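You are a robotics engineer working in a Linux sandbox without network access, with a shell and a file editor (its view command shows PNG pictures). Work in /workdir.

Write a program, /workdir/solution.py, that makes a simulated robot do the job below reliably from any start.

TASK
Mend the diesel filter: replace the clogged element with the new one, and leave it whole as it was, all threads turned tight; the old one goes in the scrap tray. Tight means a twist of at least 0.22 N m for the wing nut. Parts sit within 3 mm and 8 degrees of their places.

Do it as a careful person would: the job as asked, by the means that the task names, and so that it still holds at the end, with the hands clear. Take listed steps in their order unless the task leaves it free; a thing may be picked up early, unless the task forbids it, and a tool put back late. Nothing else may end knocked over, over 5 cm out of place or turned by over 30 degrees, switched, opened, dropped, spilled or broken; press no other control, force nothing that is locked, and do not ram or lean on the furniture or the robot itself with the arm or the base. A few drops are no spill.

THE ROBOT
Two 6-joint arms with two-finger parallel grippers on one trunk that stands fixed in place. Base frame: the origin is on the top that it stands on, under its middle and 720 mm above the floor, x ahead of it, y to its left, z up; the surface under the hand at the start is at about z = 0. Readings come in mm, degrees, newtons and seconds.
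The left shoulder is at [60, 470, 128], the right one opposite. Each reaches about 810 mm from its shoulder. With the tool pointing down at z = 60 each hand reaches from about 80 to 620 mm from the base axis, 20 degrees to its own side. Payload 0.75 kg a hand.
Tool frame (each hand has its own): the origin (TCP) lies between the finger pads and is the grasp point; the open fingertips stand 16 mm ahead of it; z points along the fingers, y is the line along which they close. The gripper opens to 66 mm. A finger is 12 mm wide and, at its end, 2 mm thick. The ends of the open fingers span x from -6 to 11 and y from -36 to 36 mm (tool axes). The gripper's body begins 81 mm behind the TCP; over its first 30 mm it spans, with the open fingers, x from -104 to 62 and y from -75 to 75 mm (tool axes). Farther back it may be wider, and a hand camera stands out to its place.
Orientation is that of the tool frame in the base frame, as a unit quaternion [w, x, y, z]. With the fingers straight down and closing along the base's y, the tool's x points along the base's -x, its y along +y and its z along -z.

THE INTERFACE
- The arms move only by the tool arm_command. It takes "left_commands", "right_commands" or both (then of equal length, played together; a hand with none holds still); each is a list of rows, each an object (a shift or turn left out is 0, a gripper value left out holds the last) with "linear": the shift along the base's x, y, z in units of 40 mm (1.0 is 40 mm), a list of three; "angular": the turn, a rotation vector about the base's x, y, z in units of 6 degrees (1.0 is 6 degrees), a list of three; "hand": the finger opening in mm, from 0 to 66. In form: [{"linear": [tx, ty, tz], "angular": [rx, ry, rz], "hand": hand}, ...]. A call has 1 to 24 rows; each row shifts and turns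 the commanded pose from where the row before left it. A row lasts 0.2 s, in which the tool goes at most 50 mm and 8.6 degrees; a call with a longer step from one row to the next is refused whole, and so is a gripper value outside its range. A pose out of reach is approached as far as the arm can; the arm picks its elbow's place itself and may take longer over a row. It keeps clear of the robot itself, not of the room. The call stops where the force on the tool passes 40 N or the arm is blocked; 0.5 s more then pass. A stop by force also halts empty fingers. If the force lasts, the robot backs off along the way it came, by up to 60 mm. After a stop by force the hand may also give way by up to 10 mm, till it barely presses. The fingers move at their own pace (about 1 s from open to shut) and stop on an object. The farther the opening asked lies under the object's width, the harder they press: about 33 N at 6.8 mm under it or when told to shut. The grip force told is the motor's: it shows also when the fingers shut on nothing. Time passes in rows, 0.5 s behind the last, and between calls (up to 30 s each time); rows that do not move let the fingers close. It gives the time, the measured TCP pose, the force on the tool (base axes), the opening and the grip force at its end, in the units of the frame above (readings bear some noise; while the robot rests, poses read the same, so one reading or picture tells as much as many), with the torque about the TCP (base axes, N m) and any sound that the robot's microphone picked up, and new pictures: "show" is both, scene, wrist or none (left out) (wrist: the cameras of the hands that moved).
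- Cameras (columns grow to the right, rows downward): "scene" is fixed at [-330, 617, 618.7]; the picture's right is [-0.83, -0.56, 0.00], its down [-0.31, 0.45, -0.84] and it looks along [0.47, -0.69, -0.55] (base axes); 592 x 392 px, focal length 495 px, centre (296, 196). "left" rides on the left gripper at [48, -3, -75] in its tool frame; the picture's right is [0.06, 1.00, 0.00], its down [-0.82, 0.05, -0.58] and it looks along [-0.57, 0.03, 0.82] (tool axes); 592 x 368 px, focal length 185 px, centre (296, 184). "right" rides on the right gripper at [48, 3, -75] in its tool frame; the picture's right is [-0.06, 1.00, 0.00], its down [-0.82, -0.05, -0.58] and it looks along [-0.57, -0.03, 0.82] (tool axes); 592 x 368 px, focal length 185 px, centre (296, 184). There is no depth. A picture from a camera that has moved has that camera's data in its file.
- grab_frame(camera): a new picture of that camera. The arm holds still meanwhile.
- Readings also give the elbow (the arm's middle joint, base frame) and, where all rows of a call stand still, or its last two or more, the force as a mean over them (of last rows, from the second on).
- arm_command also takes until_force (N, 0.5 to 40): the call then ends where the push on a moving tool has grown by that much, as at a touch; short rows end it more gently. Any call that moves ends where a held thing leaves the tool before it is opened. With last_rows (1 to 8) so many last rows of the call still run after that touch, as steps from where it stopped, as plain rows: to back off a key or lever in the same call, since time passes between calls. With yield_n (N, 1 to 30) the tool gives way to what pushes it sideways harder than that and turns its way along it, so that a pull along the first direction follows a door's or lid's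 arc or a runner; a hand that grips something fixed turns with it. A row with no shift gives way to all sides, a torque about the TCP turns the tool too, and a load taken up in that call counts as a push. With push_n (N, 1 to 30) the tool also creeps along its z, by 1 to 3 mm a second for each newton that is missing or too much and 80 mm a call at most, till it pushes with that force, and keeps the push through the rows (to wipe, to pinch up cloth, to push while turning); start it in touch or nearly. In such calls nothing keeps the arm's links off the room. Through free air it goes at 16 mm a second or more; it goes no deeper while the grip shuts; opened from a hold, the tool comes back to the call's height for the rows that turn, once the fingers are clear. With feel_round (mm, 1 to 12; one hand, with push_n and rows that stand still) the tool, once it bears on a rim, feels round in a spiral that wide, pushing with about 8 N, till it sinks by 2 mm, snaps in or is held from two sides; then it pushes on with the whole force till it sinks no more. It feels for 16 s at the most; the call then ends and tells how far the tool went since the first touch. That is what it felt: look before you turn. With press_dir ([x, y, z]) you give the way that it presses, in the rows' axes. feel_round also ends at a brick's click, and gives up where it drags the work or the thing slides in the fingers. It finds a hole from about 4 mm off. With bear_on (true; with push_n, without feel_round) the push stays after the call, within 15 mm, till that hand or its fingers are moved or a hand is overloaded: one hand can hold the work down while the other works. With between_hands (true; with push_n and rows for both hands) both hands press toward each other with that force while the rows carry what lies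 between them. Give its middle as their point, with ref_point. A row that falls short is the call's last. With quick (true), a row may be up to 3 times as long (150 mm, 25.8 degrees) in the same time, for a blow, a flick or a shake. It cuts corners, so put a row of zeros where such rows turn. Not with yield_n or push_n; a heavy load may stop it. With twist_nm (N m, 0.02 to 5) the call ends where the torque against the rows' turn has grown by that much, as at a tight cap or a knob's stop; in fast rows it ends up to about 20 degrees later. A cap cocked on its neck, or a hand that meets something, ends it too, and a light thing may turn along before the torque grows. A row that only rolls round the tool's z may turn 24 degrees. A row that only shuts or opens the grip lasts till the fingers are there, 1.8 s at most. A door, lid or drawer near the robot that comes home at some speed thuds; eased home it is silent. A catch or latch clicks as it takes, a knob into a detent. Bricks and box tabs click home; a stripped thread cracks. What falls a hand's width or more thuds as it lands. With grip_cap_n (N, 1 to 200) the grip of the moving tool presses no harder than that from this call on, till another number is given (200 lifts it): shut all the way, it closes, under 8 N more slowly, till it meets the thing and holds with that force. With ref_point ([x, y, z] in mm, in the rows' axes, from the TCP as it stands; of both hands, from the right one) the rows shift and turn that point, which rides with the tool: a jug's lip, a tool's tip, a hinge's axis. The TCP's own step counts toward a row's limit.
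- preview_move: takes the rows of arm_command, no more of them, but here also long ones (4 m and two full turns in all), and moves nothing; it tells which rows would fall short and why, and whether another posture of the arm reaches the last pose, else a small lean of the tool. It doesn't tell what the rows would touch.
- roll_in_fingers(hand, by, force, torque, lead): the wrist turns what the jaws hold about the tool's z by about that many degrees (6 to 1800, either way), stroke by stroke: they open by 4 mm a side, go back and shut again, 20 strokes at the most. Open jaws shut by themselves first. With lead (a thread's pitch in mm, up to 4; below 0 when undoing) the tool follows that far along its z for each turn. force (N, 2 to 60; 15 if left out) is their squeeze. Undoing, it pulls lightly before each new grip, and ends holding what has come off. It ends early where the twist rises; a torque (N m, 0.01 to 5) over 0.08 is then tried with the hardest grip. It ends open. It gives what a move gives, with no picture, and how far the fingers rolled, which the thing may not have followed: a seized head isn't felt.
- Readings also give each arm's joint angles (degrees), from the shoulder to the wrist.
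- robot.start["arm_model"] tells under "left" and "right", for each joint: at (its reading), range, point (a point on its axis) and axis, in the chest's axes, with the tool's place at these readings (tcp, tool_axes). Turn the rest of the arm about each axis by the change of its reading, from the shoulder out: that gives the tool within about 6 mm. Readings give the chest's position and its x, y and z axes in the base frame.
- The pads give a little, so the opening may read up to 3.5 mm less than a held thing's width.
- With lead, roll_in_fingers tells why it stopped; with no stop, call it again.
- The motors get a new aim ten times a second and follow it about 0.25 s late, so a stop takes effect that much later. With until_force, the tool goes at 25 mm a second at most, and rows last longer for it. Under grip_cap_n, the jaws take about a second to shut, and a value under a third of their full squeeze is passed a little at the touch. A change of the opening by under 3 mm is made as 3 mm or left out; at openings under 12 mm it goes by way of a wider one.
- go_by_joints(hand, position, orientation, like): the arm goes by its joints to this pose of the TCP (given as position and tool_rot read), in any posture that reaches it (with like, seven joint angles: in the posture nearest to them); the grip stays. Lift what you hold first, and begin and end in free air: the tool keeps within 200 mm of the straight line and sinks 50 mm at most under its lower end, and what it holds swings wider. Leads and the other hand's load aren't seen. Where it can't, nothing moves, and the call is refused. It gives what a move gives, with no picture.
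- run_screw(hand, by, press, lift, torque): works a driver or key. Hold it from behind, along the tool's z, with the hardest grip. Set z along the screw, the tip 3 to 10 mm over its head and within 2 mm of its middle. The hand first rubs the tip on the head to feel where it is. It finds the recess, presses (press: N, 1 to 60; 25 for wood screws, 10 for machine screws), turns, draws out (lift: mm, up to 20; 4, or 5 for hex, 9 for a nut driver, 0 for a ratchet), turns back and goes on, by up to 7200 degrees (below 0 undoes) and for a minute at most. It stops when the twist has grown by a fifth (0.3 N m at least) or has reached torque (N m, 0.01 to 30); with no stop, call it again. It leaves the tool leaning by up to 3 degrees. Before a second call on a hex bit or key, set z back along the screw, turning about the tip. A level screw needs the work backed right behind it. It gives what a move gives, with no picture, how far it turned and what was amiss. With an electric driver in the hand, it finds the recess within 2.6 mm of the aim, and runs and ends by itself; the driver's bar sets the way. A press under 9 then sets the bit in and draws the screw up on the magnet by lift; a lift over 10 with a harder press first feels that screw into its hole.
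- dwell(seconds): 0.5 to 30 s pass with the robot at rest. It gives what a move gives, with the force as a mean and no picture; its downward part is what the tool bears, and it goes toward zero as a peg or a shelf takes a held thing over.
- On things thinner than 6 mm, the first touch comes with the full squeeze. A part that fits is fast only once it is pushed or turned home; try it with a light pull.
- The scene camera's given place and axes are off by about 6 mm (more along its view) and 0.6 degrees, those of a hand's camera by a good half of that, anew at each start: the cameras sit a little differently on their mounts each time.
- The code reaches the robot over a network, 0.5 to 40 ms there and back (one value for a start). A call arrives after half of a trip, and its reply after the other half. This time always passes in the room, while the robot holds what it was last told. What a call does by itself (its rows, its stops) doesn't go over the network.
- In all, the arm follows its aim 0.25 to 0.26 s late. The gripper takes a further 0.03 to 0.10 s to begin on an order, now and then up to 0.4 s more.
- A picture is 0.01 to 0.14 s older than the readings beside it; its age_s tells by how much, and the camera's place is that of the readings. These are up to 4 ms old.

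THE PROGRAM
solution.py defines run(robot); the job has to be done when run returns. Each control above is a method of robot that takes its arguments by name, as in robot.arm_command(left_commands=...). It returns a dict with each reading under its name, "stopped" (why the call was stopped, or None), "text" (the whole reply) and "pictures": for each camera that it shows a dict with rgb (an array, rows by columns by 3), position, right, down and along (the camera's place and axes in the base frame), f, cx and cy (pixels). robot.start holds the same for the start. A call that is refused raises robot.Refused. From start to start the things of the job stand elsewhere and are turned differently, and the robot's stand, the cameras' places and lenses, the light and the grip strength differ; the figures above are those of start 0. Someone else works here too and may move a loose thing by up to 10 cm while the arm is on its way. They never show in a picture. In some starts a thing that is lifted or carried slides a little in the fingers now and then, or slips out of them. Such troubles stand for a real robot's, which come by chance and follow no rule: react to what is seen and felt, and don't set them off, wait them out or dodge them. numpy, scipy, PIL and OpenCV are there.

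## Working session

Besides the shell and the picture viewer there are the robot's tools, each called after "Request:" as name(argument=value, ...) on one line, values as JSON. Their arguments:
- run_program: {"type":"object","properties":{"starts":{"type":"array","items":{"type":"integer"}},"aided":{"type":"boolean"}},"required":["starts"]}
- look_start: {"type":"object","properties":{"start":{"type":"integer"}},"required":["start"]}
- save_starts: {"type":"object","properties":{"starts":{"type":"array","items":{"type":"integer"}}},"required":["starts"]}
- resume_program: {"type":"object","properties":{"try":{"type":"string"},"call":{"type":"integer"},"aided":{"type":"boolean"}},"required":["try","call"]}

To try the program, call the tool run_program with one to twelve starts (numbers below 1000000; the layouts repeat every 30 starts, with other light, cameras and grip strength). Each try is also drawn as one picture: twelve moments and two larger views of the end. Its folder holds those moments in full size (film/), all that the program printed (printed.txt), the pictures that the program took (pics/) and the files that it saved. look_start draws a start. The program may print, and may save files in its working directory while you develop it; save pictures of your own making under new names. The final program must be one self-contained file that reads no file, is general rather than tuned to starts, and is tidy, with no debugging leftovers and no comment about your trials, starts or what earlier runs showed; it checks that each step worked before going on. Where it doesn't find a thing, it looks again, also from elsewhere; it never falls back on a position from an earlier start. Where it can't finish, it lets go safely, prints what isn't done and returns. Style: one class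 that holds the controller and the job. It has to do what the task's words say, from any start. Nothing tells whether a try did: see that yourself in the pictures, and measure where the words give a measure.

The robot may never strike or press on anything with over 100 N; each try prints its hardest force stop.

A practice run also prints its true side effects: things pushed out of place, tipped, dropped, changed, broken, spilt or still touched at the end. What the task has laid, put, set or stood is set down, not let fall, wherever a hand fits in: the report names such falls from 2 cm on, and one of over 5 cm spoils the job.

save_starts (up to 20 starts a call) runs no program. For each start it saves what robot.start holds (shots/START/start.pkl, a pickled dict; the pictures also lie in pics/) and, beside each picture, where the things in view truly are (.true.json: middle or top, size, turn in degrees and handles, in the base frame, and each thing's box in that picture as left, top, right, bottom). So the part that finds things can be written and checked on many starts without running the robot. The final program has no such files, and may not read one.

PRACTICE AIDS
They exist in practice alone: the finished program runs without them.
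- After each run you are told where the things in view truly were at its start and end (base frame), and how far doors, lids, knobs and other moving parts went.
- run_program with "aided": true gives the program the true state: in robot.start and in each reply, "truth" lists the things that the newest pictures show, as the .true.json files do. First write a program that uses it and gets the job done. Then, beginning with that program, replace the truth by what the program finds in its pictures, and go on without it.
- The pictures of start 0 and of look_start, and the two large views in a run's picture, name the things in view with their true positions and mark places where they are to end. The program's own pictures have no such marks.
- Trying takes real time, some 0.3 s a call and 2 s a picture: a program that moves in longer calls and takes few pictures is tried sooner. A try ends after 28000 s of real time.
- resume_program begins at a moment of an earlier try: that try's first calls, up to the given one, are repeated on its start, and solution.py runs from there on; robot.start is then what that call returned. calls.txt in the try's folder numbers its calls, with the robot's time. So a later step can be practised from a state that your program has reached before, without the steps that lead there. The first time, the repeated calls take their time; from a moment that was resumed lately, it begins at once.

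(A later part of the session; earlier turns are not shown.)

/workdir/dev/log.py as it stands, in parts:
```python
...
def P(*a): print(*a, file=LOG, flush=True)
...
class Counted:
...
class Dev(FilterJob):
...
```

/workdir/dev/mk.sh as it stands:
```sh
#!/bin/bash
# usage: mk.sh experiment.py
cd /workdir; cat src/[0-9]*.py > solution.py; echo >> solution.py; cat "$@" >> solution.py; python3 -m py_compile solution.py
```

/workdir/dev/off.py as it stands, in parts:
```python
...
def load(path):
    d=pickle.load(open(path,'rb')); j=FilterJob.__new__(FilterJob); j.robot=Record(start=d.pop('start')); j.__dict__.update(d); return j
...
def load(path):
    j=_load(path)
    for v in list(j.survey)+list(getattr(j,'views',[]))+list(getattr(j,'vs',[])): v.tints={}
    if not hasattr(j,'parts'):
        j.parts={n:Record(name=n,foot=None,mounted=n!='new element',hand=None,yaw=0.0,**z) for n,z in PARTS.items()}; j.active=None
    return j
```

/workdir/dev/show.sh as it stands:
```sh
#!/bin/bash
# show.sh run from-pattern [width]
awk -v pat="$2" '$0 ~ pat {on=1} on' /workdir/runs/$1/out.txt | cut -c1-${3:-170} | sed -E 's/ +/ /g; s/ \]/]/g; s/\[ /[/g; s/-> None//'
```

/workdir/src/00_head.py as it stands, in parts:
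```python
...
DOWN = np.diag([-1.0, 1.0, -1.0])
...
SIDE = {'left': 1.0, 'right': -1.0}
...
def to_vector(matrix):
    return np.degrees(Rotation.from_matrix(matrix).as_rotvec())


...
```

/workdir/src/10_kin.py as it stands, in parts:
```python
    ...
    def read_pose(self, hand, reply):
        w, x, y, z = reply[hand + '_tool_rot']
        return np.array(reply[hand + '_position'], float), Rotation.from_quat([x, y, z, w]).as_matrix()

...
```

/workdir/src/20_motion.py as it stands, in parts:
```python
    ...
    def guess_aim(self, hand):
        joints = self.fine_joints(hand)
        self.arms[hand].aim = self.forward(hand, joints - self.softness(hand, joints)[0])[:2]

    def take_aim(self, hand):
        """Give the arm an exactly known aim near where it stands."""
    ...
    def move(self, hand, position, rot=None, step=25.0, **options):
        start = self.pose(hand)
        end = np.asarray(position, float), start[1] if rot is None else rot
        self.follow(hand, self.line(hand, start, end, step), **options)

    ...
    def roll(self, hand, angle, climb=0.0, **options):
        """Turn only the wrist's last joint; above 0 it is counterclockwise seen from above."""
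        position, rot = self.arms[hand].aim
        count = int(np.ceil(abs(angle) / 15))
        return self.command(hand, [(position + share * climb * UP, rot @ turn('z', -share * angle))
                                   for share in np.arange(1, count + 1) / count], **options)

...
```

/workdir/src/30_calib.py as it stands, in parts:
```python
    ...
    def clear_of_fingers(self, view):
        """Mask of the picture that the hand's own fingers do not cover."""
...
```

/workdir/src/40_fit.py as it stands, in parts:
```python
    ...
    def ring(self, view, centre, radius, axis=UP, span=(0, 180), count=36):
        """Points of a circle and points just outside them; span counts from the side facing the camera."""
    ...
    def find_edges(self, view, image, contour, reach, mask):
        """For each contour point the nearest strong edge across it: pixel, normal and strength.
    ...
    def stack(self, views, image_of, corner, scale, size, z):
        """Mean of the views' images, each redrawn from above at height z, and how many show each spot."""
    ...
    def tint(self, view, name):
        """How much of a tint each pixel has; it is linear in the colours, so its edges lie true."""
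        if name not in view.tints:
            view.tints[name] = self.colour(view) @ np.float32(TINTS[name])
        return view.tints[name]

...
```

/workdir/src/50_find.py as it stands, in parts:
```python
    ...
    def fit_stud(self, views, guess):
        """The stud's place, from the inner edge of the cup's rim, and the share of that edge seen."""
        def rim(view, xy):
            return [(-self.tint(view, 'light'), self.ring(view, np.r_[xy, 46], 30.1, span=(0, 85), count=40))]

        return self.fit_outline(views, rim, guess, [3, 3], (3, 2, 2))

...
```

```bash
cd /workdir && dev/show.sh 036_start15 "> mount" 190 | grep -v "twist\|turn_nut" | head -170
```

```text
> mount (new element) [call 320, 402 s]
 > fetch (left, new element, 0.00) [call 320, 402 s]
 view 38 call 326 tcp [142.72 185.19 119.81] | head [236, 2, 72] y-80 t0; new [138, 183, 39] y-130 t0; spring [263, -171, 10] y-90 t0; cover [233, 295, 47] y-56 t0; washer [363, 210, 2] y
 spot_part (new element, [143.5 186. 9.], 8) -> ([143.5 187.4 9.], 0.90) 
 fit_part (new element, [143.5 187.4 9.]) -> ([142.67 187.28 9.], 0.89) 
 > grasp (left, new element, R) [call 326, 414 s]
 poise (left, [142.67 187.28 91.], R)  | n4 at [142.96 187.31 91.63] F [0.3, -0.5, 2.6] w 62.0 g 0 miss [0.29 0.04 0.63]
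 sink (left, 60.00) -> False | n3 at [142.93 187.48 60.3] F [0.3, -0.5, 2.8] w 62.0 g 0
 shut_on (left, new element)  | n1 at [142.93 187.36 59.12] F [0.5, -0.7, 7.7] w 42.3 g 33
 > find_tip (left, R) [call 335, 428 s]
 view 39 call 339 tcp [242.19 6.52 205.04] | head [236, 2, 72] y-80 t0; new [235, 1, 185] y-80 t0; spring [263, -171, 10] y-90 t0; cover [233, 295, 47] y-56 t0; washer [363, 210, 2] y-4
 fit_stud ([241.66 6.63]) -> ([242.69 6.99], 0.97) 
 fit_held (view, new element) -> ([-0.16 -0.07 50.35], [-0. 0. -1.], 0.70) 
 poise (left, [242.7 7.18 198.35], R)  | n6 at [242.33 7.26 197.42] F [4.0, -10.4, 2.0] w 42.1 g 33 miss [-0.37 0.09 -0.93]
 sink (left, 187.35, 1.00) -> False | n9 at [242.46 7.26 186.62] F [5.3, -9.9, 1.9] w 42.1 g 33
 > slide_home (left, R) [call 354, 444 s]
 sink (left, 100.35, 12) -> False | n8 at [241.52 7.15 99.87] F [0.1, -0.8, 2.0] w 42.1 g 33
 sink (left, 85.35, 1.00) -> True | n13 at [241.92 7.19 89.69] F [-1.1, 0.7, 7.3] w 42.1 g 33
 let_go (left)  | n2 at [242.07 6.92 89.64] F [3.5, -7.1, 0.7] w 62.2 g 0
 view 40 call 380 tcp [242.59 7.75 176.71] | head [236, 2, 72] y-80 t0; new [235, 1, 70] y-79 t0; spring [263, -171, 10] y-90 t0; cover [233, 295, 47] y-56 t0; washer [363, 210, 2] y-44 t
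 fit_stud ([242.69 6.99]) -> ([242.41 6.97], 1.00) 
 spot_part (new element, [242.41 6.97 40.], 4) -> ([242.41 6.97 40.], 0.73) 
> mount (spring) [call 380, 471 s]
 > fetch (right, spring, 0) [call 380, 471 s]
 view 41 call 386 tcp [271.29 -166.31 69.73] | head [236, 2, 72] y-80 t0; new [235, 1, 70] y-79 t0; spring [263, -171, 10] y-90 t0; cover [233, 295, 47] y-56 t0; washer [363, 210, 2] y
 spot_part (spring, [271.53 -166.69 0.], 8) -> ([271.53 -165.99 0.], 0.68) 
 fit_part (spring, [271.53 -165.99 0.]) -> ([272.11 -166.94 0.], 0.58) 
 > grasp (right, spring, R) [call 386, 480 s]
 poise (right, [272.11 -166.94 41.], R)  | n6 at [272.45 -167.13 40.52] F [1.6, 1.7, 2.5] w 34.4 g 0 miss [0.34 -0.2 -0.48]
 sink (right, 21.00) -> False | n3 at [272.17 -167.78 21.17] F [0.2, 0.7, 2.2] w 34.4 g 0
 shut_on (right, spring)  | n1 at [272.63 -167.69 21.] F [1.6, 2.1, 7.4] w 15.4 g 33
 > find_tip (right, R) [call 397, 496 s]
 view 42 call 401 tcp [240.89 6.87 188.46] | head [236, 2, 72] y-80 t0; new [235, 1, 70] y-79 t0; spring [234, 3, 177] y-76 t0; cover [233, 295, 47] y-56 t0; washer [363, 210, 2] y-44 t
 fit_stud ([242.41 6.97]) -> ([241.94 6.96], 1.00) 
 fit_held (view, spring) -> ([0.46 0.14 21.13], [-0. 0. -1.], 0.90) 
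 poise (right, [242.22 7.3 169.13], R)  | n4 at [241.87 7.4 168.99] F [3.1, 9.5, 2.2] w 15.4 g 33 miss [-0.35 0.1 -0.14]
 sink (right, 158.13, 1.00) -> True | n11 at [242.79 6.85 159.46] F [2.2, 8.5, 2.1] w 15.4 g 33
 view 43 call 419 tcp [242.79 6.55 163.98] | head [236, 2, 72] y-80 t0; new [235, 1, 70] y-79 t0; spring [236, 3, 153] y-76 t0; cover [233, 295, 47] y-56 t0; washer [363, 210, 2] y-44 t
 fit_held (view, spring) -> ([-0.08 0.33 21.34], [0.01 0. -1.], 0.53) 
 poise (right, [241.55 7.34 169.34], R)  | n4 at [241.14 7.13 168.13] F [4.0, 7.1, 1.5] w 15.4 g 33 miss [-0.4 -0.21 -1.21]
 sink (right, 158.34, 1.00) -> True | n7 at [241.46 7.4 165.1] F [2.7, 7.6, 2.9] w 15.4 g 33
 view 44 call 433 tcp [242.07 7.13 170.3] | head [236, 2, 72] y-80 t0; new [235, 1, 70] y-79 t0; spring [235, 4, 159] y-76 t0; cover [233, 295, 47] y-56 t0; washer [363, 210, 2] y-44 t
 fit_held (view, spring) -> ([-0.41 0.57 21.53], [0.01 0. -1.], 0.71) 
 poise (right, [242.42 5.07 169.53], R)  | n10 at [242.72 4.71 168.3] F [4.2, 11.3, 2.5] w 15.4 g 33 miss [0.3 -0.36 -1.23]
 sink (right, 158.53, 1.00) -> False | n12 at [242.6 4.9 158.12] F [3.7, 8.9, 2.8] w 15.4 g 33
 > slide_home (right, R) [call 455, 541 s]
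 sink (right, 131.53, 12) -> False | n4 at [241.99 4.9 130.69] F [1.0, 1.2, 2.4] w 15.4 g 33
 sink (right, 116.53, 1.00) -> True | n10 at [241.81 5.16 120.98] F [1.1, 3.2, 8.5] w 15.4 g 33
 let_go (right)  | n2 at [242.71 5.19 120.76] F [3.4, 9.5, 1.6] w 34.4 g 0
 view 45 call 474 tcp [242.22 4.48 175.94] | head [236, 2, 72] y-80 t0; new [235, 1, 70] y-79 t0; spring [236, 2, 110] y-75 t0; cover [233, 295, 47] y-56 t0; washer [363, 210, 2] y-44 t0;
 fit_stud ([241.94 6.96]) -> ([241.73 6.73], 1.00) 
 spot_part (spring, [241.73 6.73 100.], 4) -> ([241.73 7.43 100.], 0.57) 
> mount (cover) [call 474, 558 s]
 > fetch (left, cover, 2.00) [call 474, 558 s]
 view 46 call 480 tcp [236.08 300.23 144.47] | head [236, 2, 72] y-80 t0; new [235, 1, 70] y-79 t0; spring [236, 2, 110] y-75 t0; cover [233, 295, 47] y-56 t0; washer [363, 210, 2] y-44 t
 spot_part (cover, [236.52 300.16 0.], 8) -> ([236.52 300.16 0.], 0.81) 
 fit_part (cover, [236.52 300.16 0.]) -> ([236.1 301.37 0.], 0.68) 
 > grasp (left, cover, R) [call 480, 566 s]
 poise (left, [236.1 301.37 116.], R)  | n2 at [236.07 301.13 116.55] F [-0.2, 1.0, 1.9] w 65.9 g 0 miss [-0.03 -0.23 0.55]
 sink (left, 70.00) -> False | n4 at [236.12 301.73 70.06] F [0.5, -0.3, 3.1] w 65.9 g 0
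 shut_on (left, cover)  | n1 at [236.31 301.32 69.35] F [-1.1, 0.0, 3.2] w 56.4 g 33
 > find_tip (left, R) [call 488, 580 s]
 view 47 call 492 tcp [240.11 7.33 224.71] | head [236, 2, 72] y-80 t0; new [235, 1, 70] y-79 t0; spring [236, 2, 110] y-75 t0; cover [233, 1, 202] y-81 t1; washer [363, 210, 2] y-44 t0
 fit_stud ([241.73 6.73]) -> ([242.57 6.63], 1.00) 
 fit_held (view, cover) -> ([1.4 -0.1 67.62], [-0.02 0. -1.], 0.85) 
 poise (left, [242.69 6.62 214.64], R)  | n4 at [243.36 6.35 213.07] F [4.6, -11.9, 2.2] w 56.4 g 33 miss [0.68 -0.26 -1.57]
 sink (left, 143.63, 20) -> False | n6 at [242.36 6.61 143.34] F [0.3, -1.6, -0.4] w 56.4 g 33
 poise (left, [242.69 6.62 134.64], R)  | n4 at [242.5 7.01 132.35] F [4.3, -9.3, -0.4] w 56.4 g 33 miss [-0.18 0.39 -2.29]
 sink (left, 123.64, 1.00) -> True | n5 at [242.41 6.48 130.89] F [0.1, -0.2, 10.1] w 56.4 g 33
 view 48 call 514 tcp [242.01 6.95 135.78] | head [236, 2, 72] y-80 t0; new [235, 1, 70] y-79 t0; spring [236, 2, 110] y-75 t0; cover [236, 1, 113] y-81 t0; washer [363, 210, 2] y-44 t0
 fit_held (view, cover) -> ([-0.17 0.09 67.9], [0.01 0. -1.], 0.82) 
 poise (left, [241.95 6.89 134.9], R)  | n10 at [242.17 7.41 136.] F [3.2, -6.8, 0.3] w 56.4 g 32 miss [0.22 0.52 1.1]
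 sink (left, 123.90, 1.00) -> False | n8 at [242.6 7.55 124.08] F [-1.2, 0.1, 0.3] w 56.4 g 33
 > slide_home (left, R) [call 532, 621 s]
 sink (left, 117.90, 12) -> False | n1 at [242.5 7.89 118.19] F [-0.2, 1.0, 1.2] w 56.4 g 33
 sink (left, 102.90, 1.00) -> True | n11 at [242.21 7.21 109.71] F [-0.4, -0.1, 7.5] w 56.4 g 33
 let_go (left)  | n2 at [242.11 7.24 109.89] F [1.2, -4.4, -1.3] w 65.9 g 0
 view 49 call 549 tcp [242.74 7.02 179.08] | head [236, 2, 72] y-80 t0; new [235, 1, 70] y-79 t0; spring [236, 2, 110] y-75 t0; cover [235, 2, 87] y-81 t0; washer [363, 210, 2] y-44 t0; n
 fit_stud ([242.57 6.63]) -> ([242.33 7.52], 0.90) 
 spot_part (cover, [242.33 7.52 40.], 4) -> ([240.93 7.52 40.], 0.80) 
> mount (washer) [call 549, 634 s]
 > fetch (left, washer, 0) [call 549, 634 s]
 view 50 call 554 tcp [367.45 215.88 52.84] | head [236, 2, 72] y-80 t0; new [235, 1, 70] y-79 t0; spring [236, 2, 110] y-75 t0; cover [235, 2, 87] y-81 t0; washer [363, 210, 2] y-44 t0;
 spot_part (washer, [367.9 216.22 0.], 8) -> ([366.5 216.92 0.], 0.91) 
 fit_part (washer, [366.5 216.92 0.]) -> ([367.39 216.86 0.], 0.95) 
 > grasp (left, washer, R) [call 554, 641 s]
 poise (left, [367.39 216.86 25.], R)  | n2 at [367.5 216.94 24.83] F [0.5, -0.7, 2.5] w 40.0 g 0 miss [0.11 0.08 -0.17]
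 sink (left, 21.00) -> False | n1 at [367.45 217.03 21.23] F [1.2, -0.1, 2.6] w 40.0 g 0
 sink (left, 11.00) -> True | n7 at [366.37 218.13 14.98] F [-3.5, 1.6, 7.7] w 39.9 g 0
 shut_on (left, washer)  | n1 at [366.21 218.03 15.13] F [2.2, -2.6, 1.3] w 21.1 g 33
 > find_tip (left, R) [call 567, 656 s]
 view 51 call 570 tcp [241.18 6.83 189.01] | head [236, 2, 72] y-80 t0; new [235, 1, 70] y-79 t0; spring [236, 2, 110] y-75 t0; cover [235, 2, 87] y-81 t0; washer [235, 0, 175] y-91 t1;
 fit_stud ([242.33 7.52]) -> ([242.19 7.19], 0.92) 
 fit_held (view, washer) -> ([-1.57 0. 16.17], [-0.04 0. -1.], 1.00) 
 poise (left, [241.62 8.65 164.17], R)  | n4 at [242.06 8.66 163.55] F [4.1, -9.9, 0.6] w 21.1 g 33 miss [0.44 0. -0.62]
 sink (left, 153.18, 1.00) -> False | n11 at [241.63 9.17 152.61] F [2.3, -5.9, 2.2] w 21.1 g 33
 > slide_home (left, R) [call 585, 672 s]
 sink (left, 160.17, 12) -> False | n0 at [241.63 9.17 152.61] F [2.3, -5.9, 2.2] w 21.1 g 33
 sink (left, 145.17, 1.00) -> True | n4 at [241.33 9.1 149.69] F [2.6, -5.6, 9.2] w 21.1 g 33
 let_go (left)  | n2 at [241.46 9.22 150.2] F [2.4, -3.7, 1.1] w 40.2 g 0
 view 52 call 594 tcp [241.78 9.32 179.62] | head [236, 2, 72] y-80 t0; new [235, 1, 70] y-79 t0; spring [236, 2, 110] y-75 t0; cover [235, 2, 87] y-81 t0; washer [235, 2, 136] y-91 t0; n
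 fit_stud ([242.19 7.19]) -> ([242.04 7.34], 0.90) 
 spot_part (washer, [242.04 7.34 134.], 4) -> ([242.04 8.04 134.], 0.78) 
> fasten (wing nut) [call 594, 679 s]
 > screw_on_nut (left) [call 594, 679 s]
 > fetch (left, wing nut, 0) [call 594, 679 s]
 view 53 call 599 tcp [272.35 180.29 71.46] | head [236, 2, 72] y-80 t0; new [235, 1, 70] y-79 t0; spring [236, 2, 110] y-75 t0; cover [235, 2, 87] y-81 t0; washer [235, 2, 136] y-91 t
 spot_part (wing nut, [271.94 180.28 0.], 8) -> ([271.94 180.98 0.], 0.75) 
 fit_part (wing nut, [271.94 180.98 0.]) -> ([272.37 180.6 0.], 0.78) 
 wing_direction ([272.37 180.6 0.]) -> (36.99, 0.53) 
 > grasp (left, wing nut, R) [call 599, 684 s]
 poise (left, [272.37 180.6 43.], R)  | n4 at [272.12 180.17 43.32] F [0.9, -0.1, 2.1] w 58.2 g 0 miss [-0.25 -0.43 0.32]
 sink (left, 22.50) -> False | n3 at [272.54 180.62 21.99] F [-0.1, 0.5, 2.1] w 58.2 g 0
 shut_on (left, wing nut)  | n1 at [272.51 180.7 21.7] F [-1.4, 2.4, 4.2] w 43.0 g 33
 > find_tip (left, R) [call 607, 693 s]
 view 54 call 611 tcp [242.38 7.53 189.86] | head [236, 2, 72] y-80 t0; new [235, 1, 70] y-79 t0; spring [236, 2, 110] y-75 t0; cover [235, 2, 87] y-81 t0; washer [235, 2, 136] y-91 t
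 fit_stud ([242.04 7.34]) -> ([242.42 7.01], 0.85) 
 fit_held (view, wing nut) -> ([0.35 -0.01 21.69], [-0. 0. -1.], 0.75) 
 poise (left, [242.48 7.36 169.69], R)  | n10 at [242.36 7.07 170.58] F [2.5, -5.7, 1.5] w 43.0 g 33 miss [-0.12 -0.29 0.89]
 sink (left, 158.69, 1.00) -> True | n8 at [242.44 7.11 164.09] F [3.8, -8.8, 4.9] w 42.8 g 33
 nut_is_free (left) -> False | n2 at [242.66 7.96 163.41] F [-1.9, 4.8, -8.1] w 42.8 g 33
 > grip_nut (left, 80.48) [call 632, 723 s]
 view 55 call 636 tcp [243.52 6.95 164.79] | head [235, 3, 72] y-80 t0; new [235, 2, 70] y-79 t0; spring [236, 3, 110] y-75 t0; cover [235, 3, 87] y-81 t0; washer [235, 3, 136] y-91 t
 fit_stud ([242.42 7.01]) -> ([242.32 7.97], 0.93) 
 wing_direction ([242.32 7.97 142.5]) -> (-9.51, 0.75) 
 poise (left, [242.32 7.97 165.], R)  | n4 at [242.35 7.41 164.9] F [1.9, -9.5, 1.2] w 58.0 g 0 miss [0.03 -0.56 -0.1]
 shut_on (left, wing nut)  | n1 at [242.64 7.61 165.02] F [2.5, -7.0, 0.1] w 43.4 g 34
 grip_nut -> 80.48 
 > grip_nut (left, 80.98) [call 645, 738 s]
 view 56 call 649 tcp [242.77 8.66 164.55] | head [235, 5, 72] y-80 t0; new [234, 4, 70] y-80 t0; spring [235, 4, 110] y-76 t0; cover [234, 5, 87] y-81 t0; washer [234, 5, 136] y-91 t
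 fit_stud ([242.32 7.97]) -> ([241.43 9.63], 0.93) 
 wing_direction ([241.43 9.63 141.88]) -> (-8.45, 0.77) 
 poise (left, [241.43 9.63 164.38], R)  | n6 at [241.71 9.22 165.87] F [-0.1, 0.6, 2.3] w 58.4 g 0 miss [0.28 -0.41 1.49]
 shut_on (left, wing nut)  | n1 at [241.97 9.43 164.88] F [-2.0, 4.1, 2.7] w 43.4 g 33
 grip_nut -> 80.98 
 > grip_nut (left, 81.70) [call 660, 754 s]
 view 57 call 664 tcp [242.38 9.79 159.55] | head [235, 5, 72] y-80 t0; new [234, 4, 70] y-80 t0; spring [235, 4, 110] y-76 t0; cover [234, 5, 87] y-81 t0; washer [234, 5, 136] y-91 t
 fit_stud ([241.43 9.63]) -> ([241.68 9.57], 0.97) 
 wing_direction ([241.68 9.57 141.25]) -> (-7.27, 0.75) 
 poise (left, [241.68 9.57 163.75], R)  | n2 at [241.77 9.23 162.77] F [3.9, -10.0, 2.0] w 58.4 g 0 miss [0.09 -0.34 -0.98]
 shut_on (left, wing nut)  | n1 at [241.96 9.5 162.95] F [2.6, -6.2, 0.1] w 43.3 g 33
 grip_nut -> 81.70 
 > grip_nut (left, 80.29) [call 672, 768 s]
 view 58 call 676 tcp [241.79 9.64 162.64] | head [234, 6, 72] y-80 t0; new [234, 5, 70] y-79 t0; spring [235, 6, 110] y-75 t0; cover [234, 6, 87] y-81 t0; washer [234, 6, 136] y-91 t
 fit_stud ([241.68 9.57]) -> ([240.89 10.9], 0.97) 
 wing_direction ([240.89 10.9 140.62]) -> (-8.41, 0.78) 
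 poise (left, [240.89 10.9 163.12], R)  | n2 at [240.9 10.42 163.32] F [2.9, -8.7, 1.5] w 58.4 g 0 miss [0.01 -0.48 0.2]
 shut_on (left, wing nut)  | n1 at [241.15 10.31 163.34] F [4.5, -10.9, 1.9] w 43.4 g 33
 grip_nut -> 80.29 
 > grip_nut (left, 80.75) [call 683, 781 s]
 view 59 call 687 tcp [241.21 11.75 162.62] | head [234, 7, 72] y-80 t0; new [233, 6, 70] y-80 t0; spring [234, 7, 110] y-76 t0; cover [233, 8, 87] y-81 t0; washer [233, 8, 136] y-91 t
 fit_stud ([240.89 10.9]) -> ([240.42 12.19], 0.88) 
 wing_direction ([240.42 12.19 139.99]) -> (-8.45, 0.79) 
 poise (left, [240.42 12.19 162.49], R)  | n2 at [240.01 11.93 162.57] F [0.3, -1.2, 2.1] w 58.4 g 0 miss [-0.41 -0.27 0.07]
 shut_on (left, wing nut)  | n1 at [240.79 11.85 162.5] F [0.7, -3.1, 8.4] w 43.4 g 33
 grip_nut -> 80.75 
 > grip_nut (left, 81.48) [call 694, 793 s]
 view 60 call 698 tcp [241.26 12.32 153.87] | head [234, 7, 72] y-80 t0; new [233, 6, 70] y-80 t0; spring [234, 7, 110] y-76 t0; cover [233, 8, 87] y-81 t0; washer [233, 8, 136] y-91 t
 fit_stud ([240.42 12.19]) -> ([240.38 12.25], 0.95) 
 wing_direction ([240.38 12.25 139.37]) -> (-7.75, 0.77) 
 poise (left, [240.38 12.25 161.87], R)  | n6 at [240.69 12.04 162.3] F [0.0, -0.4, 2.5] w 58.4 g 0 miss [0.31 -0.21 0.43]
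 shut_on (left, wing nut)  | n1 at [240.69 12.14 161.8] F [-1.0, 1.3, 5.3] w 43.4 g 33
 grip_nut -> 81.48 
 > grip_nut (left, 80.25) [call 710, 810 s]
 view 61 call 714 tcp [240.98 12.8 155.62] | head [234, 7, 72] y-80 t0; new [233, 6, 70] y-80 t0; spring [234, 7, 110] y-76 t0; cover [233, 8, 87] y-81 t0; washer [233, 8, 136] y-91 t
 fit_stud ([240.38 12.25]) -> ([240.59 12.17], 0.95) 
 wing_direction ([240.59 12.17 138.74]) -> (-8.36, 0.78) 
 poise (left, [240.59 12.17 161.24], R)  | n2 at [240.58 12.33 162.26] F [3.5, -6.4, 2.7] w 58.4 g 0 miss [-0.02 0.16 1.02]
 shut_on (left, wing nut)  | n1 at [240.81 11.95 160.36] F [3.8, -8.5, 2.6] w 43.3 g 33
 grip_nut -> 80.25 
```

```bash
cd /workdir && grep -n '!!' runs/036_start29/out.txt | cut -c1-600 | tail -5; grep -n '!!' runs/036_start10/out.txt | cut -c1-400 | head; grep -n '!!' runs/036_start3/out.txt | cut -c1-400 | head; head -c 1500 runs/036_start10/calls.txt; tail -c 600 runs/036_start29/calls.txt; cat runs/036_start29/printed.txt
```

```text
133:      !! call 247 ["left hand out of reach, approached as far as the arm can: row 1 (row 1: the arm would meet the robot's body; short by 10.0 mm and 1.0 degrees)"]
1 2.4 s arm_command
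2 3.1 s go_by_joints
3 4.4 s arm_command
4 5.2 s go_by_joints
5 6.9 s arm_command
6 7.6 s arm_command
7 7.6 s grab_frame
8 10.3 s arm_command
9 11.0 s arm_command
10 11.0 s grab_frame
11 14.2 s arm_command
12 14.9 s arm_command
13 14.9 s grab_frame
14 18.0 s arm_command
15 18.7 s arm_command
16 18.7 s grab_frame
17 21.0 s arm_command
18 21.7 s arm_command
19 21.7 s grab_frame
20 24.1 s arm_command
21 24.8 s arm_command
22 24.8 s grab_frame
23 30.4 s arm_command
24 31.5 s arm_command
25 32.2 s arm_command
26 32.2 s grab_frame
27 34.3 s arm_command
28 35.0 s arm_command
29 35.0 s grab_frame
30 36.5 s arm_command
31 37.9 s arm_command
32 39.7 s arm_command
33 40.4 s arm_command
34 40.4 s grab_frame
35 43.5 s arm_command
36 44.1 s arm_command
37 44.1 s grab_frame
38 47.8 s arm_command
39 48.5 s arm_command
40 48.5 s grab_frame
41 52.1 s arm_command
42 52.8 s arm_command
43 52.8 s grab_frame
44 55.5 s arm_command
45 56.2 s arm_command
46 56.2 s grab_frame
47 58.7 s arm_command
48 59.4 s arm_command
49 59.4 s grab_frame
50 65.2 s arm_command
51 66.3 s arm_command
52 67.0 s arm_command
53 67.0 s grab_frame
54 69.2 s arm_command
55 69.9 s arm_command
56 69.9 s grab_frame
57 71.8 s arm_command
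58 73.3 s arm_command
59 79.1 s arm_command
60 79.8 s arm_command
61 79.8 s grab_frame
62 84.7 s arm_command
63 85.4 s arm_command
64 85.4 s grab_frame
65 89.0 s arm_command
66 89.7 s arm_command
67 90.4 s arm_command
68 90.4 s grab_frame
69 91.3 s arm_command
70 92.2 s arm_ce
225 291.7 s arm_command
226 293.0 s arm_command
227 294.5 s arm_command
228 296.1 s arm_command
229 297.6 s arm_command
230 298.3 s arm_command
231 299.8 s arm_command
232 303.7 s arm_command
233 304.7 s arm_command
234 307.2 s arm_command
235 307.9 s arm_command
236 307.9 s grab_frame
237 309.9 s arm_command
238 311.2 s arm_command
239 312.0 s arm_command
240 312.7 s arm_command
241 313.4 s arm_command
242 314.2 s arm_command
243 314.9 s arm_command
244 315.6 s arm_command
245 316.6 s arm_command
246 320.5 s arm_command
247 321.3 s arm_command
248 322.0 s arm_command
249 322.0 s grab_frame
kw)
                                    ~^^^^^^
           ~~~~~~~~~~~~^^
Refused: row 1 steps farther than a row can; nothing moved
```

```bash
cd /workdir && cat > dev/e_quant.py <<'EOF'
def run(robot):
    j = Dev(Counted(robot)); j.views = []; j.names = []; j.snaps = {}; j.robot.job = j
    r = j.robot; h = 'left'
    j.guess_aim(h); j.move(h, [200, 230, 250], DOWN); j.take_aim(h)
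    def show(t):
        p, R = j.read_pose(h, j.now); P(t, p, to_vector(R @ DOWN), np.array(j.now[h + '_joint angles']), j.now['time_s'])
    def wiggle():
        j.now = r.arm_command(left_commands=[{'linear': [0, 0, .5], 'angular': [0, 0, 1]}, {'linear': [0, 0, -.25], 'angular': [0, 0, -.5]}, {'linear': [0, 0, -.25], 'angular': [0, 0, -.5]}])
    wiggle(); show('base')
    for a in (0.004, 0.014, 0.04, 0.14):
        for k in range(3): j.now = r.arm_command(left_commands=[{'angular': [0, 0, a / 6], 'linear': [a / 40, 0, 0]}] * 24)
        wiggle(); show('after %.3f x72 = %.2f' % (a, 72 * a))
    P(j.now['text'])
    for k in range(2):
        p, R = j.read_pose(h, j.now); q = np.round(Rotation.from_matrix(R).as_quat(), 3)
        try:
            j.now = r.go_by_joints(hand=h, position=list(p), orientation=list(np.roll(q, 1)), like=j.now[h + '_joint angles']); show('gbj'); P(j.now['text'][:300])
        except r.Refused as e: P('refused', e)
    o = r.r.preview_move(left_commands=[{'linear': [-1, -1.1, 0]}] * 6); P(o)
    o = r.r.preview_move(left_commands=[{'linear': [0, 0.1, 0]}] * 2); P(o)
    j.now = r.arm_command(left_commands=[{'linear': [-.7, -.8, 0]}] * 8); P(j.now['text']); P({k: v for k, v in j.now.items() if k not in ('text', 'pictures', 'truth')})
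    j.now = r.arm_command(left_commands=[{'linear': [0, 0, 0]}] * 2); show('after')
    j.now = r.arm_command(left_commands=[{'linear': [.5, .5, 0]}] * 2); show('after +40 +40')
EOF
dev/mk.sh dev/log.py dev/e_quant.py
```

```text
(no output)
```

Request:
run_program(starts=[0], aided=true)

```text
start 0: the program ran to its end; ended at 77 s after 26 calls; force stops 0; side effects: none; picture: runs/037_start0/film.png
truly, at the start (base frame, mm): filter head middle [153.0, 61.0, 72.0], turned -85.0 degrees; new element middle [90.0, 302.0, 39.0], turned -43.0 degrees; filter cover middle [153.0, 61.0, 87.0], turned -85.0 degrees; copper washer middle [153.0, 61.0, 135.0], turned -85.0 degrees; wing nut middle [153.0, 61.0, 147.0], turned -85.0 degrees; leaflet middle [401.0, 20.0, 133.0], turned -95.0 degrees; scrap tray middle [108.0, -226.0, 18.0], turned -114.0 degrees; filter board middle [79.0, 291.0, 11.0], turned -77.0 degrees; thick short bolt middle [452.0, 469.0, 11.0], turned 67.0 degrees; thin short bolt middle [478.0, 505.0, 9.0], turned 105.0 degrees
truly, at the end (base frame, mm): filter head middle [153.0, 61.0, 72.0], turned -85.0 degrees; new element middle [90.0, 302.0, 39.0], turned -43.0 degrees; filter cover middle [153.0, 61.0, 87.0], turned -85.0 degrees; copper washer middle [153.0, 61.0, 135.0], turned -85.0 degrees; wing nut middle [153.0, 61.0, 147.0], turned -85.0 degrees; leaflet middle [401.0, 20.0, 133.0], turned -95.0 degrees; scrap tray middle [108.0, -226.0, 18.0], turned -114.0 degrees; filter board middle [79.0, 291.0, 11.0], turned -77.0 degrees
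```

```bash
cd /workdir && cut -c1-900 runs/037_start0/out.txt
```

```text
base [200.4 229.3 257.1] [0.8  0.69 0.34] [ 59.6 -14.4   0.   99.9   0.2  95.5  59.9] 3.5
after 0.004 x72 = 0.29 [200.2 229.6 257.3] [0.8  0.69 0.34] [ 59.7 -14.4   0.   99.9   0.2  95.6  60. ] 20.6
after 0.014 x72 = 1.01 [200.2 230.  256.4] [0.8  0.57 0.92] [ 59.6 -14.5   0.  100.1   0.2  95.4  60.5] 37.6
after 0.040 x72 = 2.88 [200.  230.2 255.8] [0.92 0.69 3.78] [ 59.6 -14.5   0.  100.3   0.2  95.3  63.4] 54.7
after 0.140 x72 = 10.08 [207.1 231.1 255.7] [ 0.8   0.8  13.89] [ 58.1 -14.    0.   99.8   0.4  95.3  72. ] 71.9
time_s: 71.9
left_position: [207.1, 231.1, 255.7]
left_tool_rot: [-0.007, -0.121, 0.993, 0.007]
left_force: [0.7, -1.6, 2.7]
left_ft_torque: [0.15, 0.01, 0.02]
left_gripper_width: 66.0
left_gripper_force: 0.0
left_joint angles: [58.1, -14.0, 0.0, 99.8, 0.4, 95.3, 72.0]
left_elbow: [52.1, 482.9, 433.9]
right_position: [282.0, -61.6, 270.3]
right_tool_rot: [-0.004, -0.003, 1.0, -0.008]
right_force: [1.0, 2.3, 1.0]
right_ft_torque: [-0.03, 0.05, -0.02]
right_gripper_width: 66.0
right_gripper_force: 0.2
right_joint angles: [61.5, 26.0, 0.0, 44.8, 0.1, 110.2, 61.2]
right_elbow: [148.0, -307.0, 372.0]
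left joints allow a turn about the tool's z of: [240.0, -100.0]
chest position: [0.1, 0.1, 128.1]
chest axes: [[1.0, 0.0, 0.0], [0.0, 1.0, 0.0], [0.0, 0.0, 1.0]]
gbj [207.2 230.6 254.2] [ 0.92  0.8  13.89] [ 58.1 -13.9   0.  100.    0.4  95.1  72. ] 72.6
time_s: 72.6
left_position: [207.2, 230.6, 254.2]
left_tool_rot: [-0.007, -0.121, 0.993, 0.008]
left_force: [0.1, 0.3, 0.0]
left_ft_torque: [-0.14, -0.05, -0.03]
left_gripper_width: 66.0
left_gripper_force: 0.0
left_joint angles: [58.1, -13.9, 0.0, 100.0, 0.4, 95.1, 72.0]
left_elbow: [51.9, 482.1, 4
gbj [207.  231.  253.5] [ 1.03  0.92 13.89] [ 58.1 -13.9   0.  100.1   0.4  95.1  72. ] 73.3
time_s: 73.3
left_position: [207.0, 231.0, 253.5]
left_tool_rot: [-0.008, -0.121, 0.993, 0.009]
left_force: [0.3, -0.7, 2.1]
left_ft_torque: [0.09, 0.07, -0.02]
left_gripper_width: 66.0
left_gripper_force: 0.1
left_joint angles: [58.1, -13.9, 0.0, 100.1, 0.4, 95.1, 72.0]
left_elbow: [53.0, 482.1, 43
{'stopped': None, 'text': "left hand would fall short: row 6 (row 6: the arm would meet the robot's body; short by 25.0 mm and 0.0 degrees; no clear posture reaches the last pose from here)", 'left hand would fall short': "row 6 (row 6: the arm would meet the robot's body; short by 25.0 mm and 0.0 degrees; no clear posture reaches the last pose from here)", 'truth': [{'name': 'filter head', 'centre': [153.0, 61.0, 72.0], 'size': [160.0, 110.0, 143.0], 'yaw': -85.0, 'tilt': 0, 'foot_top_z': [0.0, 143.0]}, {'name': 'new element', 'centre': [90.0, 302.0, 39.0], 'size': [46.0, 44.0, 60.0], 'yaw': -43.0, 'tilt': 0, 'foot_top_z': [9.0, 69.0]}, {'name': 'filter cover', 'centre': [153.0, 61.0, 87.0], 'size': [58.0, 58.0, 94.0], 'yaw': -85.0, 'tilt': 0, 'foot_top_z': [40.0, 134.0]}, {'name': 'copper washer', 'centre': [153.0, 61.0, 135.0], 'size':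 [24.0, 24.0, 3.0], 'yaw': -85.0, 'tilt': 0, 'foot
{'stopped': None, 'text': 'every row is in reach', 'every row is in reach': '', 'truth': [{'name': 'filter head', 'centre': [153.0, 61.0, 72.0], 'size': [160.0, 110.0, 143.0], 'yaw': -85.0, 'tilt': 0, 'foot_top_z': [0.0, 143.0]}, {'name': 'new element', 'centre': [90.0, 302.0, 39.0], 'size': [46.0, 44.0, 60.0], 'yaw': -43.0, 'tilt': 0, 'foot_top_z': [9.0, 69.0]}, {'name': 'filter cover', 'centre': [153.0, 61.0, 87.0], 'size': [58.0, 58.0, 94.0], 'yaw': -85.0, 'tilt': 0, 'foot_top_z': [40.0, 134.0]}, {'name': 'copper washer', 'centre': [153.0, 61.0, 135.0], 'size': [24.0, 24.0, 3.0], 'yaw': -85.0, 'tilt': 0, 'foot_top_z': [134.0, 137.0]}, {'name': 'wing nut', 'centre': [153.0, 61.0, 147.0], 'size': [45.0, 16.0, 21.0], 'yaw': -85.0, 'tilt': 0, 'foot_top_z': [137.0, 158.0]}, {'name': 'leaflet', 'centre': [401.0, 20.0, 133.0], 'size': [420.0, 193.0, 265.0], 'yaw': -95.0, 'tilt': 0, 'foot_top
      !! call 22 ["left hand out of reach, approached as far as the arm can: row 8 (row 8: the arm would meet the robot's body; short by 8.0 mm and 0.0 degrees)"]
time_s: 75.4
left_position: [-9.5, -17.9, 246.7]
left_tool_rot: [-0.003, -0.119, 0.993, 0.017]
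left_force: [2.8, 11.9, -4.7]
left_ft_torque: [-0.09, 0.02, -0.13]
left_gripper_width: 66.0
left_gripper_force: 0.1
left_joint angles: [97.8, 34.2, 0.0, 35.5, 0.9, 112.1, 111.7]
left_elbow: [31.1, 253.9, 343.2]
left hand out of reach, approached as far as the arm can: row 8 (row 8: the arm would meet the robot's body; short by 8.0 mm and 0.0 degrees)
right_position: [282.0, -61.6, 270.3]
right_tool_rot: [-0.004, -0.003, 1.0, -0.008]
right_force: [0.4, 1.7, 1.2]
right_ft_torque: [-0.02, 0.04, 0.0]
right_gripper_width: 66.0
right_gripper_force: 0.0
right_joint angles: [61.5, 26.0, 0.0, 44.8, 0.1, 110.2, 61.2]
right_elbow: [148.0, -307.0, 372.0]
left joints allow a turn about the tool's z of: [10.0, 0.0]
chest position: [0.1, 0.1, 128.1]
chest axes: [[1.0, 0.0, 0.0], [0.0, 1.0, 0.0], [0.0, 0.0, 1.0]]
{'stopped': None, 'time_s': 75.4, 'left_position': [-9.5, -17.9, 246.7], 'left_tool_rot': [-0.003, -0.119, 0.993, 0.017], 'left_force': [2.8, 11.9, -4.7], 'left_ft_torque': [-0.09, 0.02, -0.13], 'left_gripper_width': 66.0, 'left_gripper_force': 0.1, 'left_joint angles': [97.8, 34.2, 0.0, 35.5, 0.9, 112.1, 111.7], 'left_elbow': [31.1, 253.9, 343.2], 'left hand out of reach, approached as far as the arm can': "row 8 (row 8: the arm would meet the robot's body; short by 8.0 mm and 0.0 degrees)", 'right_position': [282.0, -61.6, 270.3], 'right_tool_rot': [-0.004, -0.003, 1.0, -0.008], 'right_force': [0.4, 1.7, 1.2], 'right_ft_torque': [-0.02, 0.04, 0.0], 'right_gripper_width': 66.0, 'right_gripper_force': 0.0, 'right_joint angles': [61.5, 26.0, 0.0, 44.8, 0.1, 110.2, 61.2], 'right_elbow': [148.0, -307.0, 372.0], "left joints allow a turn about the tool's z of": [10.0, 0.0], 'chest position':
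after [ -9.2 -19.2 246.9] [ 1.95  0.34 13.67] [ 97.7  34.5   0.   34.9   0.9 112.3 111.7] 76.3
after +40 +40 [ 27.1  17.5 239.9] [ 2.64  0.34 14.25] [ 93.8  22.    0.   57.3   0.9 103.2 108.1] 77.2
```

View /workdir/runs/037_start0/film.png

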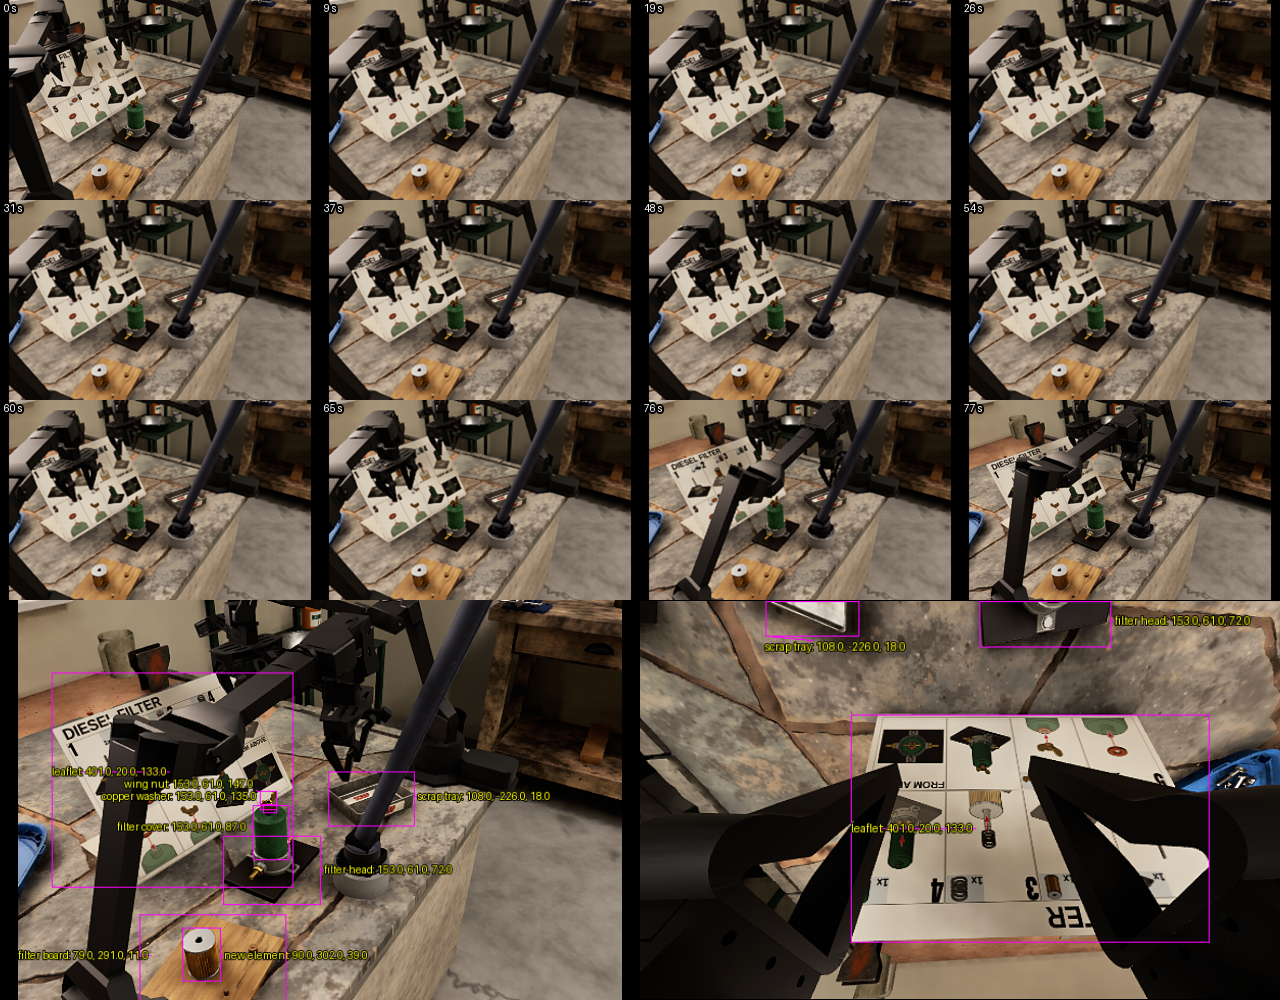

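```bash
cd /workdir && cat > /tmp/a.py <<'EOF'
exec(open('/workdir/dev/off.py').read())
j=load('runs/036_start10/state.pkl')
for t in j.trace:
    if t['stopped']:
        n=t['n']
for t in j.trace[n-3:n+3]: print(t['n'],t['stopped'],[t[h+'_gripper_width'] for h in SIDE],[t[h+'_position'] for h in SIDE],t['rows'])
rng=np.random.default_rng(0)
for s in (3,15,10,29):
    j=load('runs/036_start%d/state.pkl'%s)
    good=[];bad=[]
    for i,v in enumerate(j.views):
        if v.stud is None or np.linalg.norm(v.tcp[:2]-v.stud)>15: continue
        if i%2 and 'grip_nut' in v.stack[-1]: continue
        def meas(g):
            xy,sh=j.fit_stud([v],g)
            im=-j.tint(v,'light')
            px,nr,st=j.find_edges(v,im,j.ring(v,np.r_[xy,46],30.1,span=(0,85),count=40),1,j.clear_of_fingers(v))
            return sh,np.percentile(st,40),np.mean(st>0.1),np.linalg.norm(xy-g)
        g=meas(v.stud)
        b=np.array([meas(v.stud+r*np.array([np.cos(a),np.sin(a)])) for r,a in zip(rng.uniform(10,100,12),rng.uniform(0,7,12))])
        print(s,i,v.stack[-1][:22],v.load and v.load[0],np.array(g),'bad max',b.max(0)[:3],'2nd',np.sort(b,0)[-2][:3])
EOF
python3 /tmp/a.py
```

```text
187 None [66.0, 42.5] [[231.2, 330.7, 297.7], [249.7, -201.5, 186.0]] 1Traceback (most recent call last):
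  File "/tmp/a.py", line 6, in <module>
    for t in j.trace[n-3:n+3]: print(t['n'],t['stopped'],[t[h+'_gripper_width'] for h in SIDE],[t[h+'_position'] for h in SIDE],t['rows'])
                                                          ~^^^^^^^^^^^^^^^^^^^^
KeyError: 'left_gripper_width'
```

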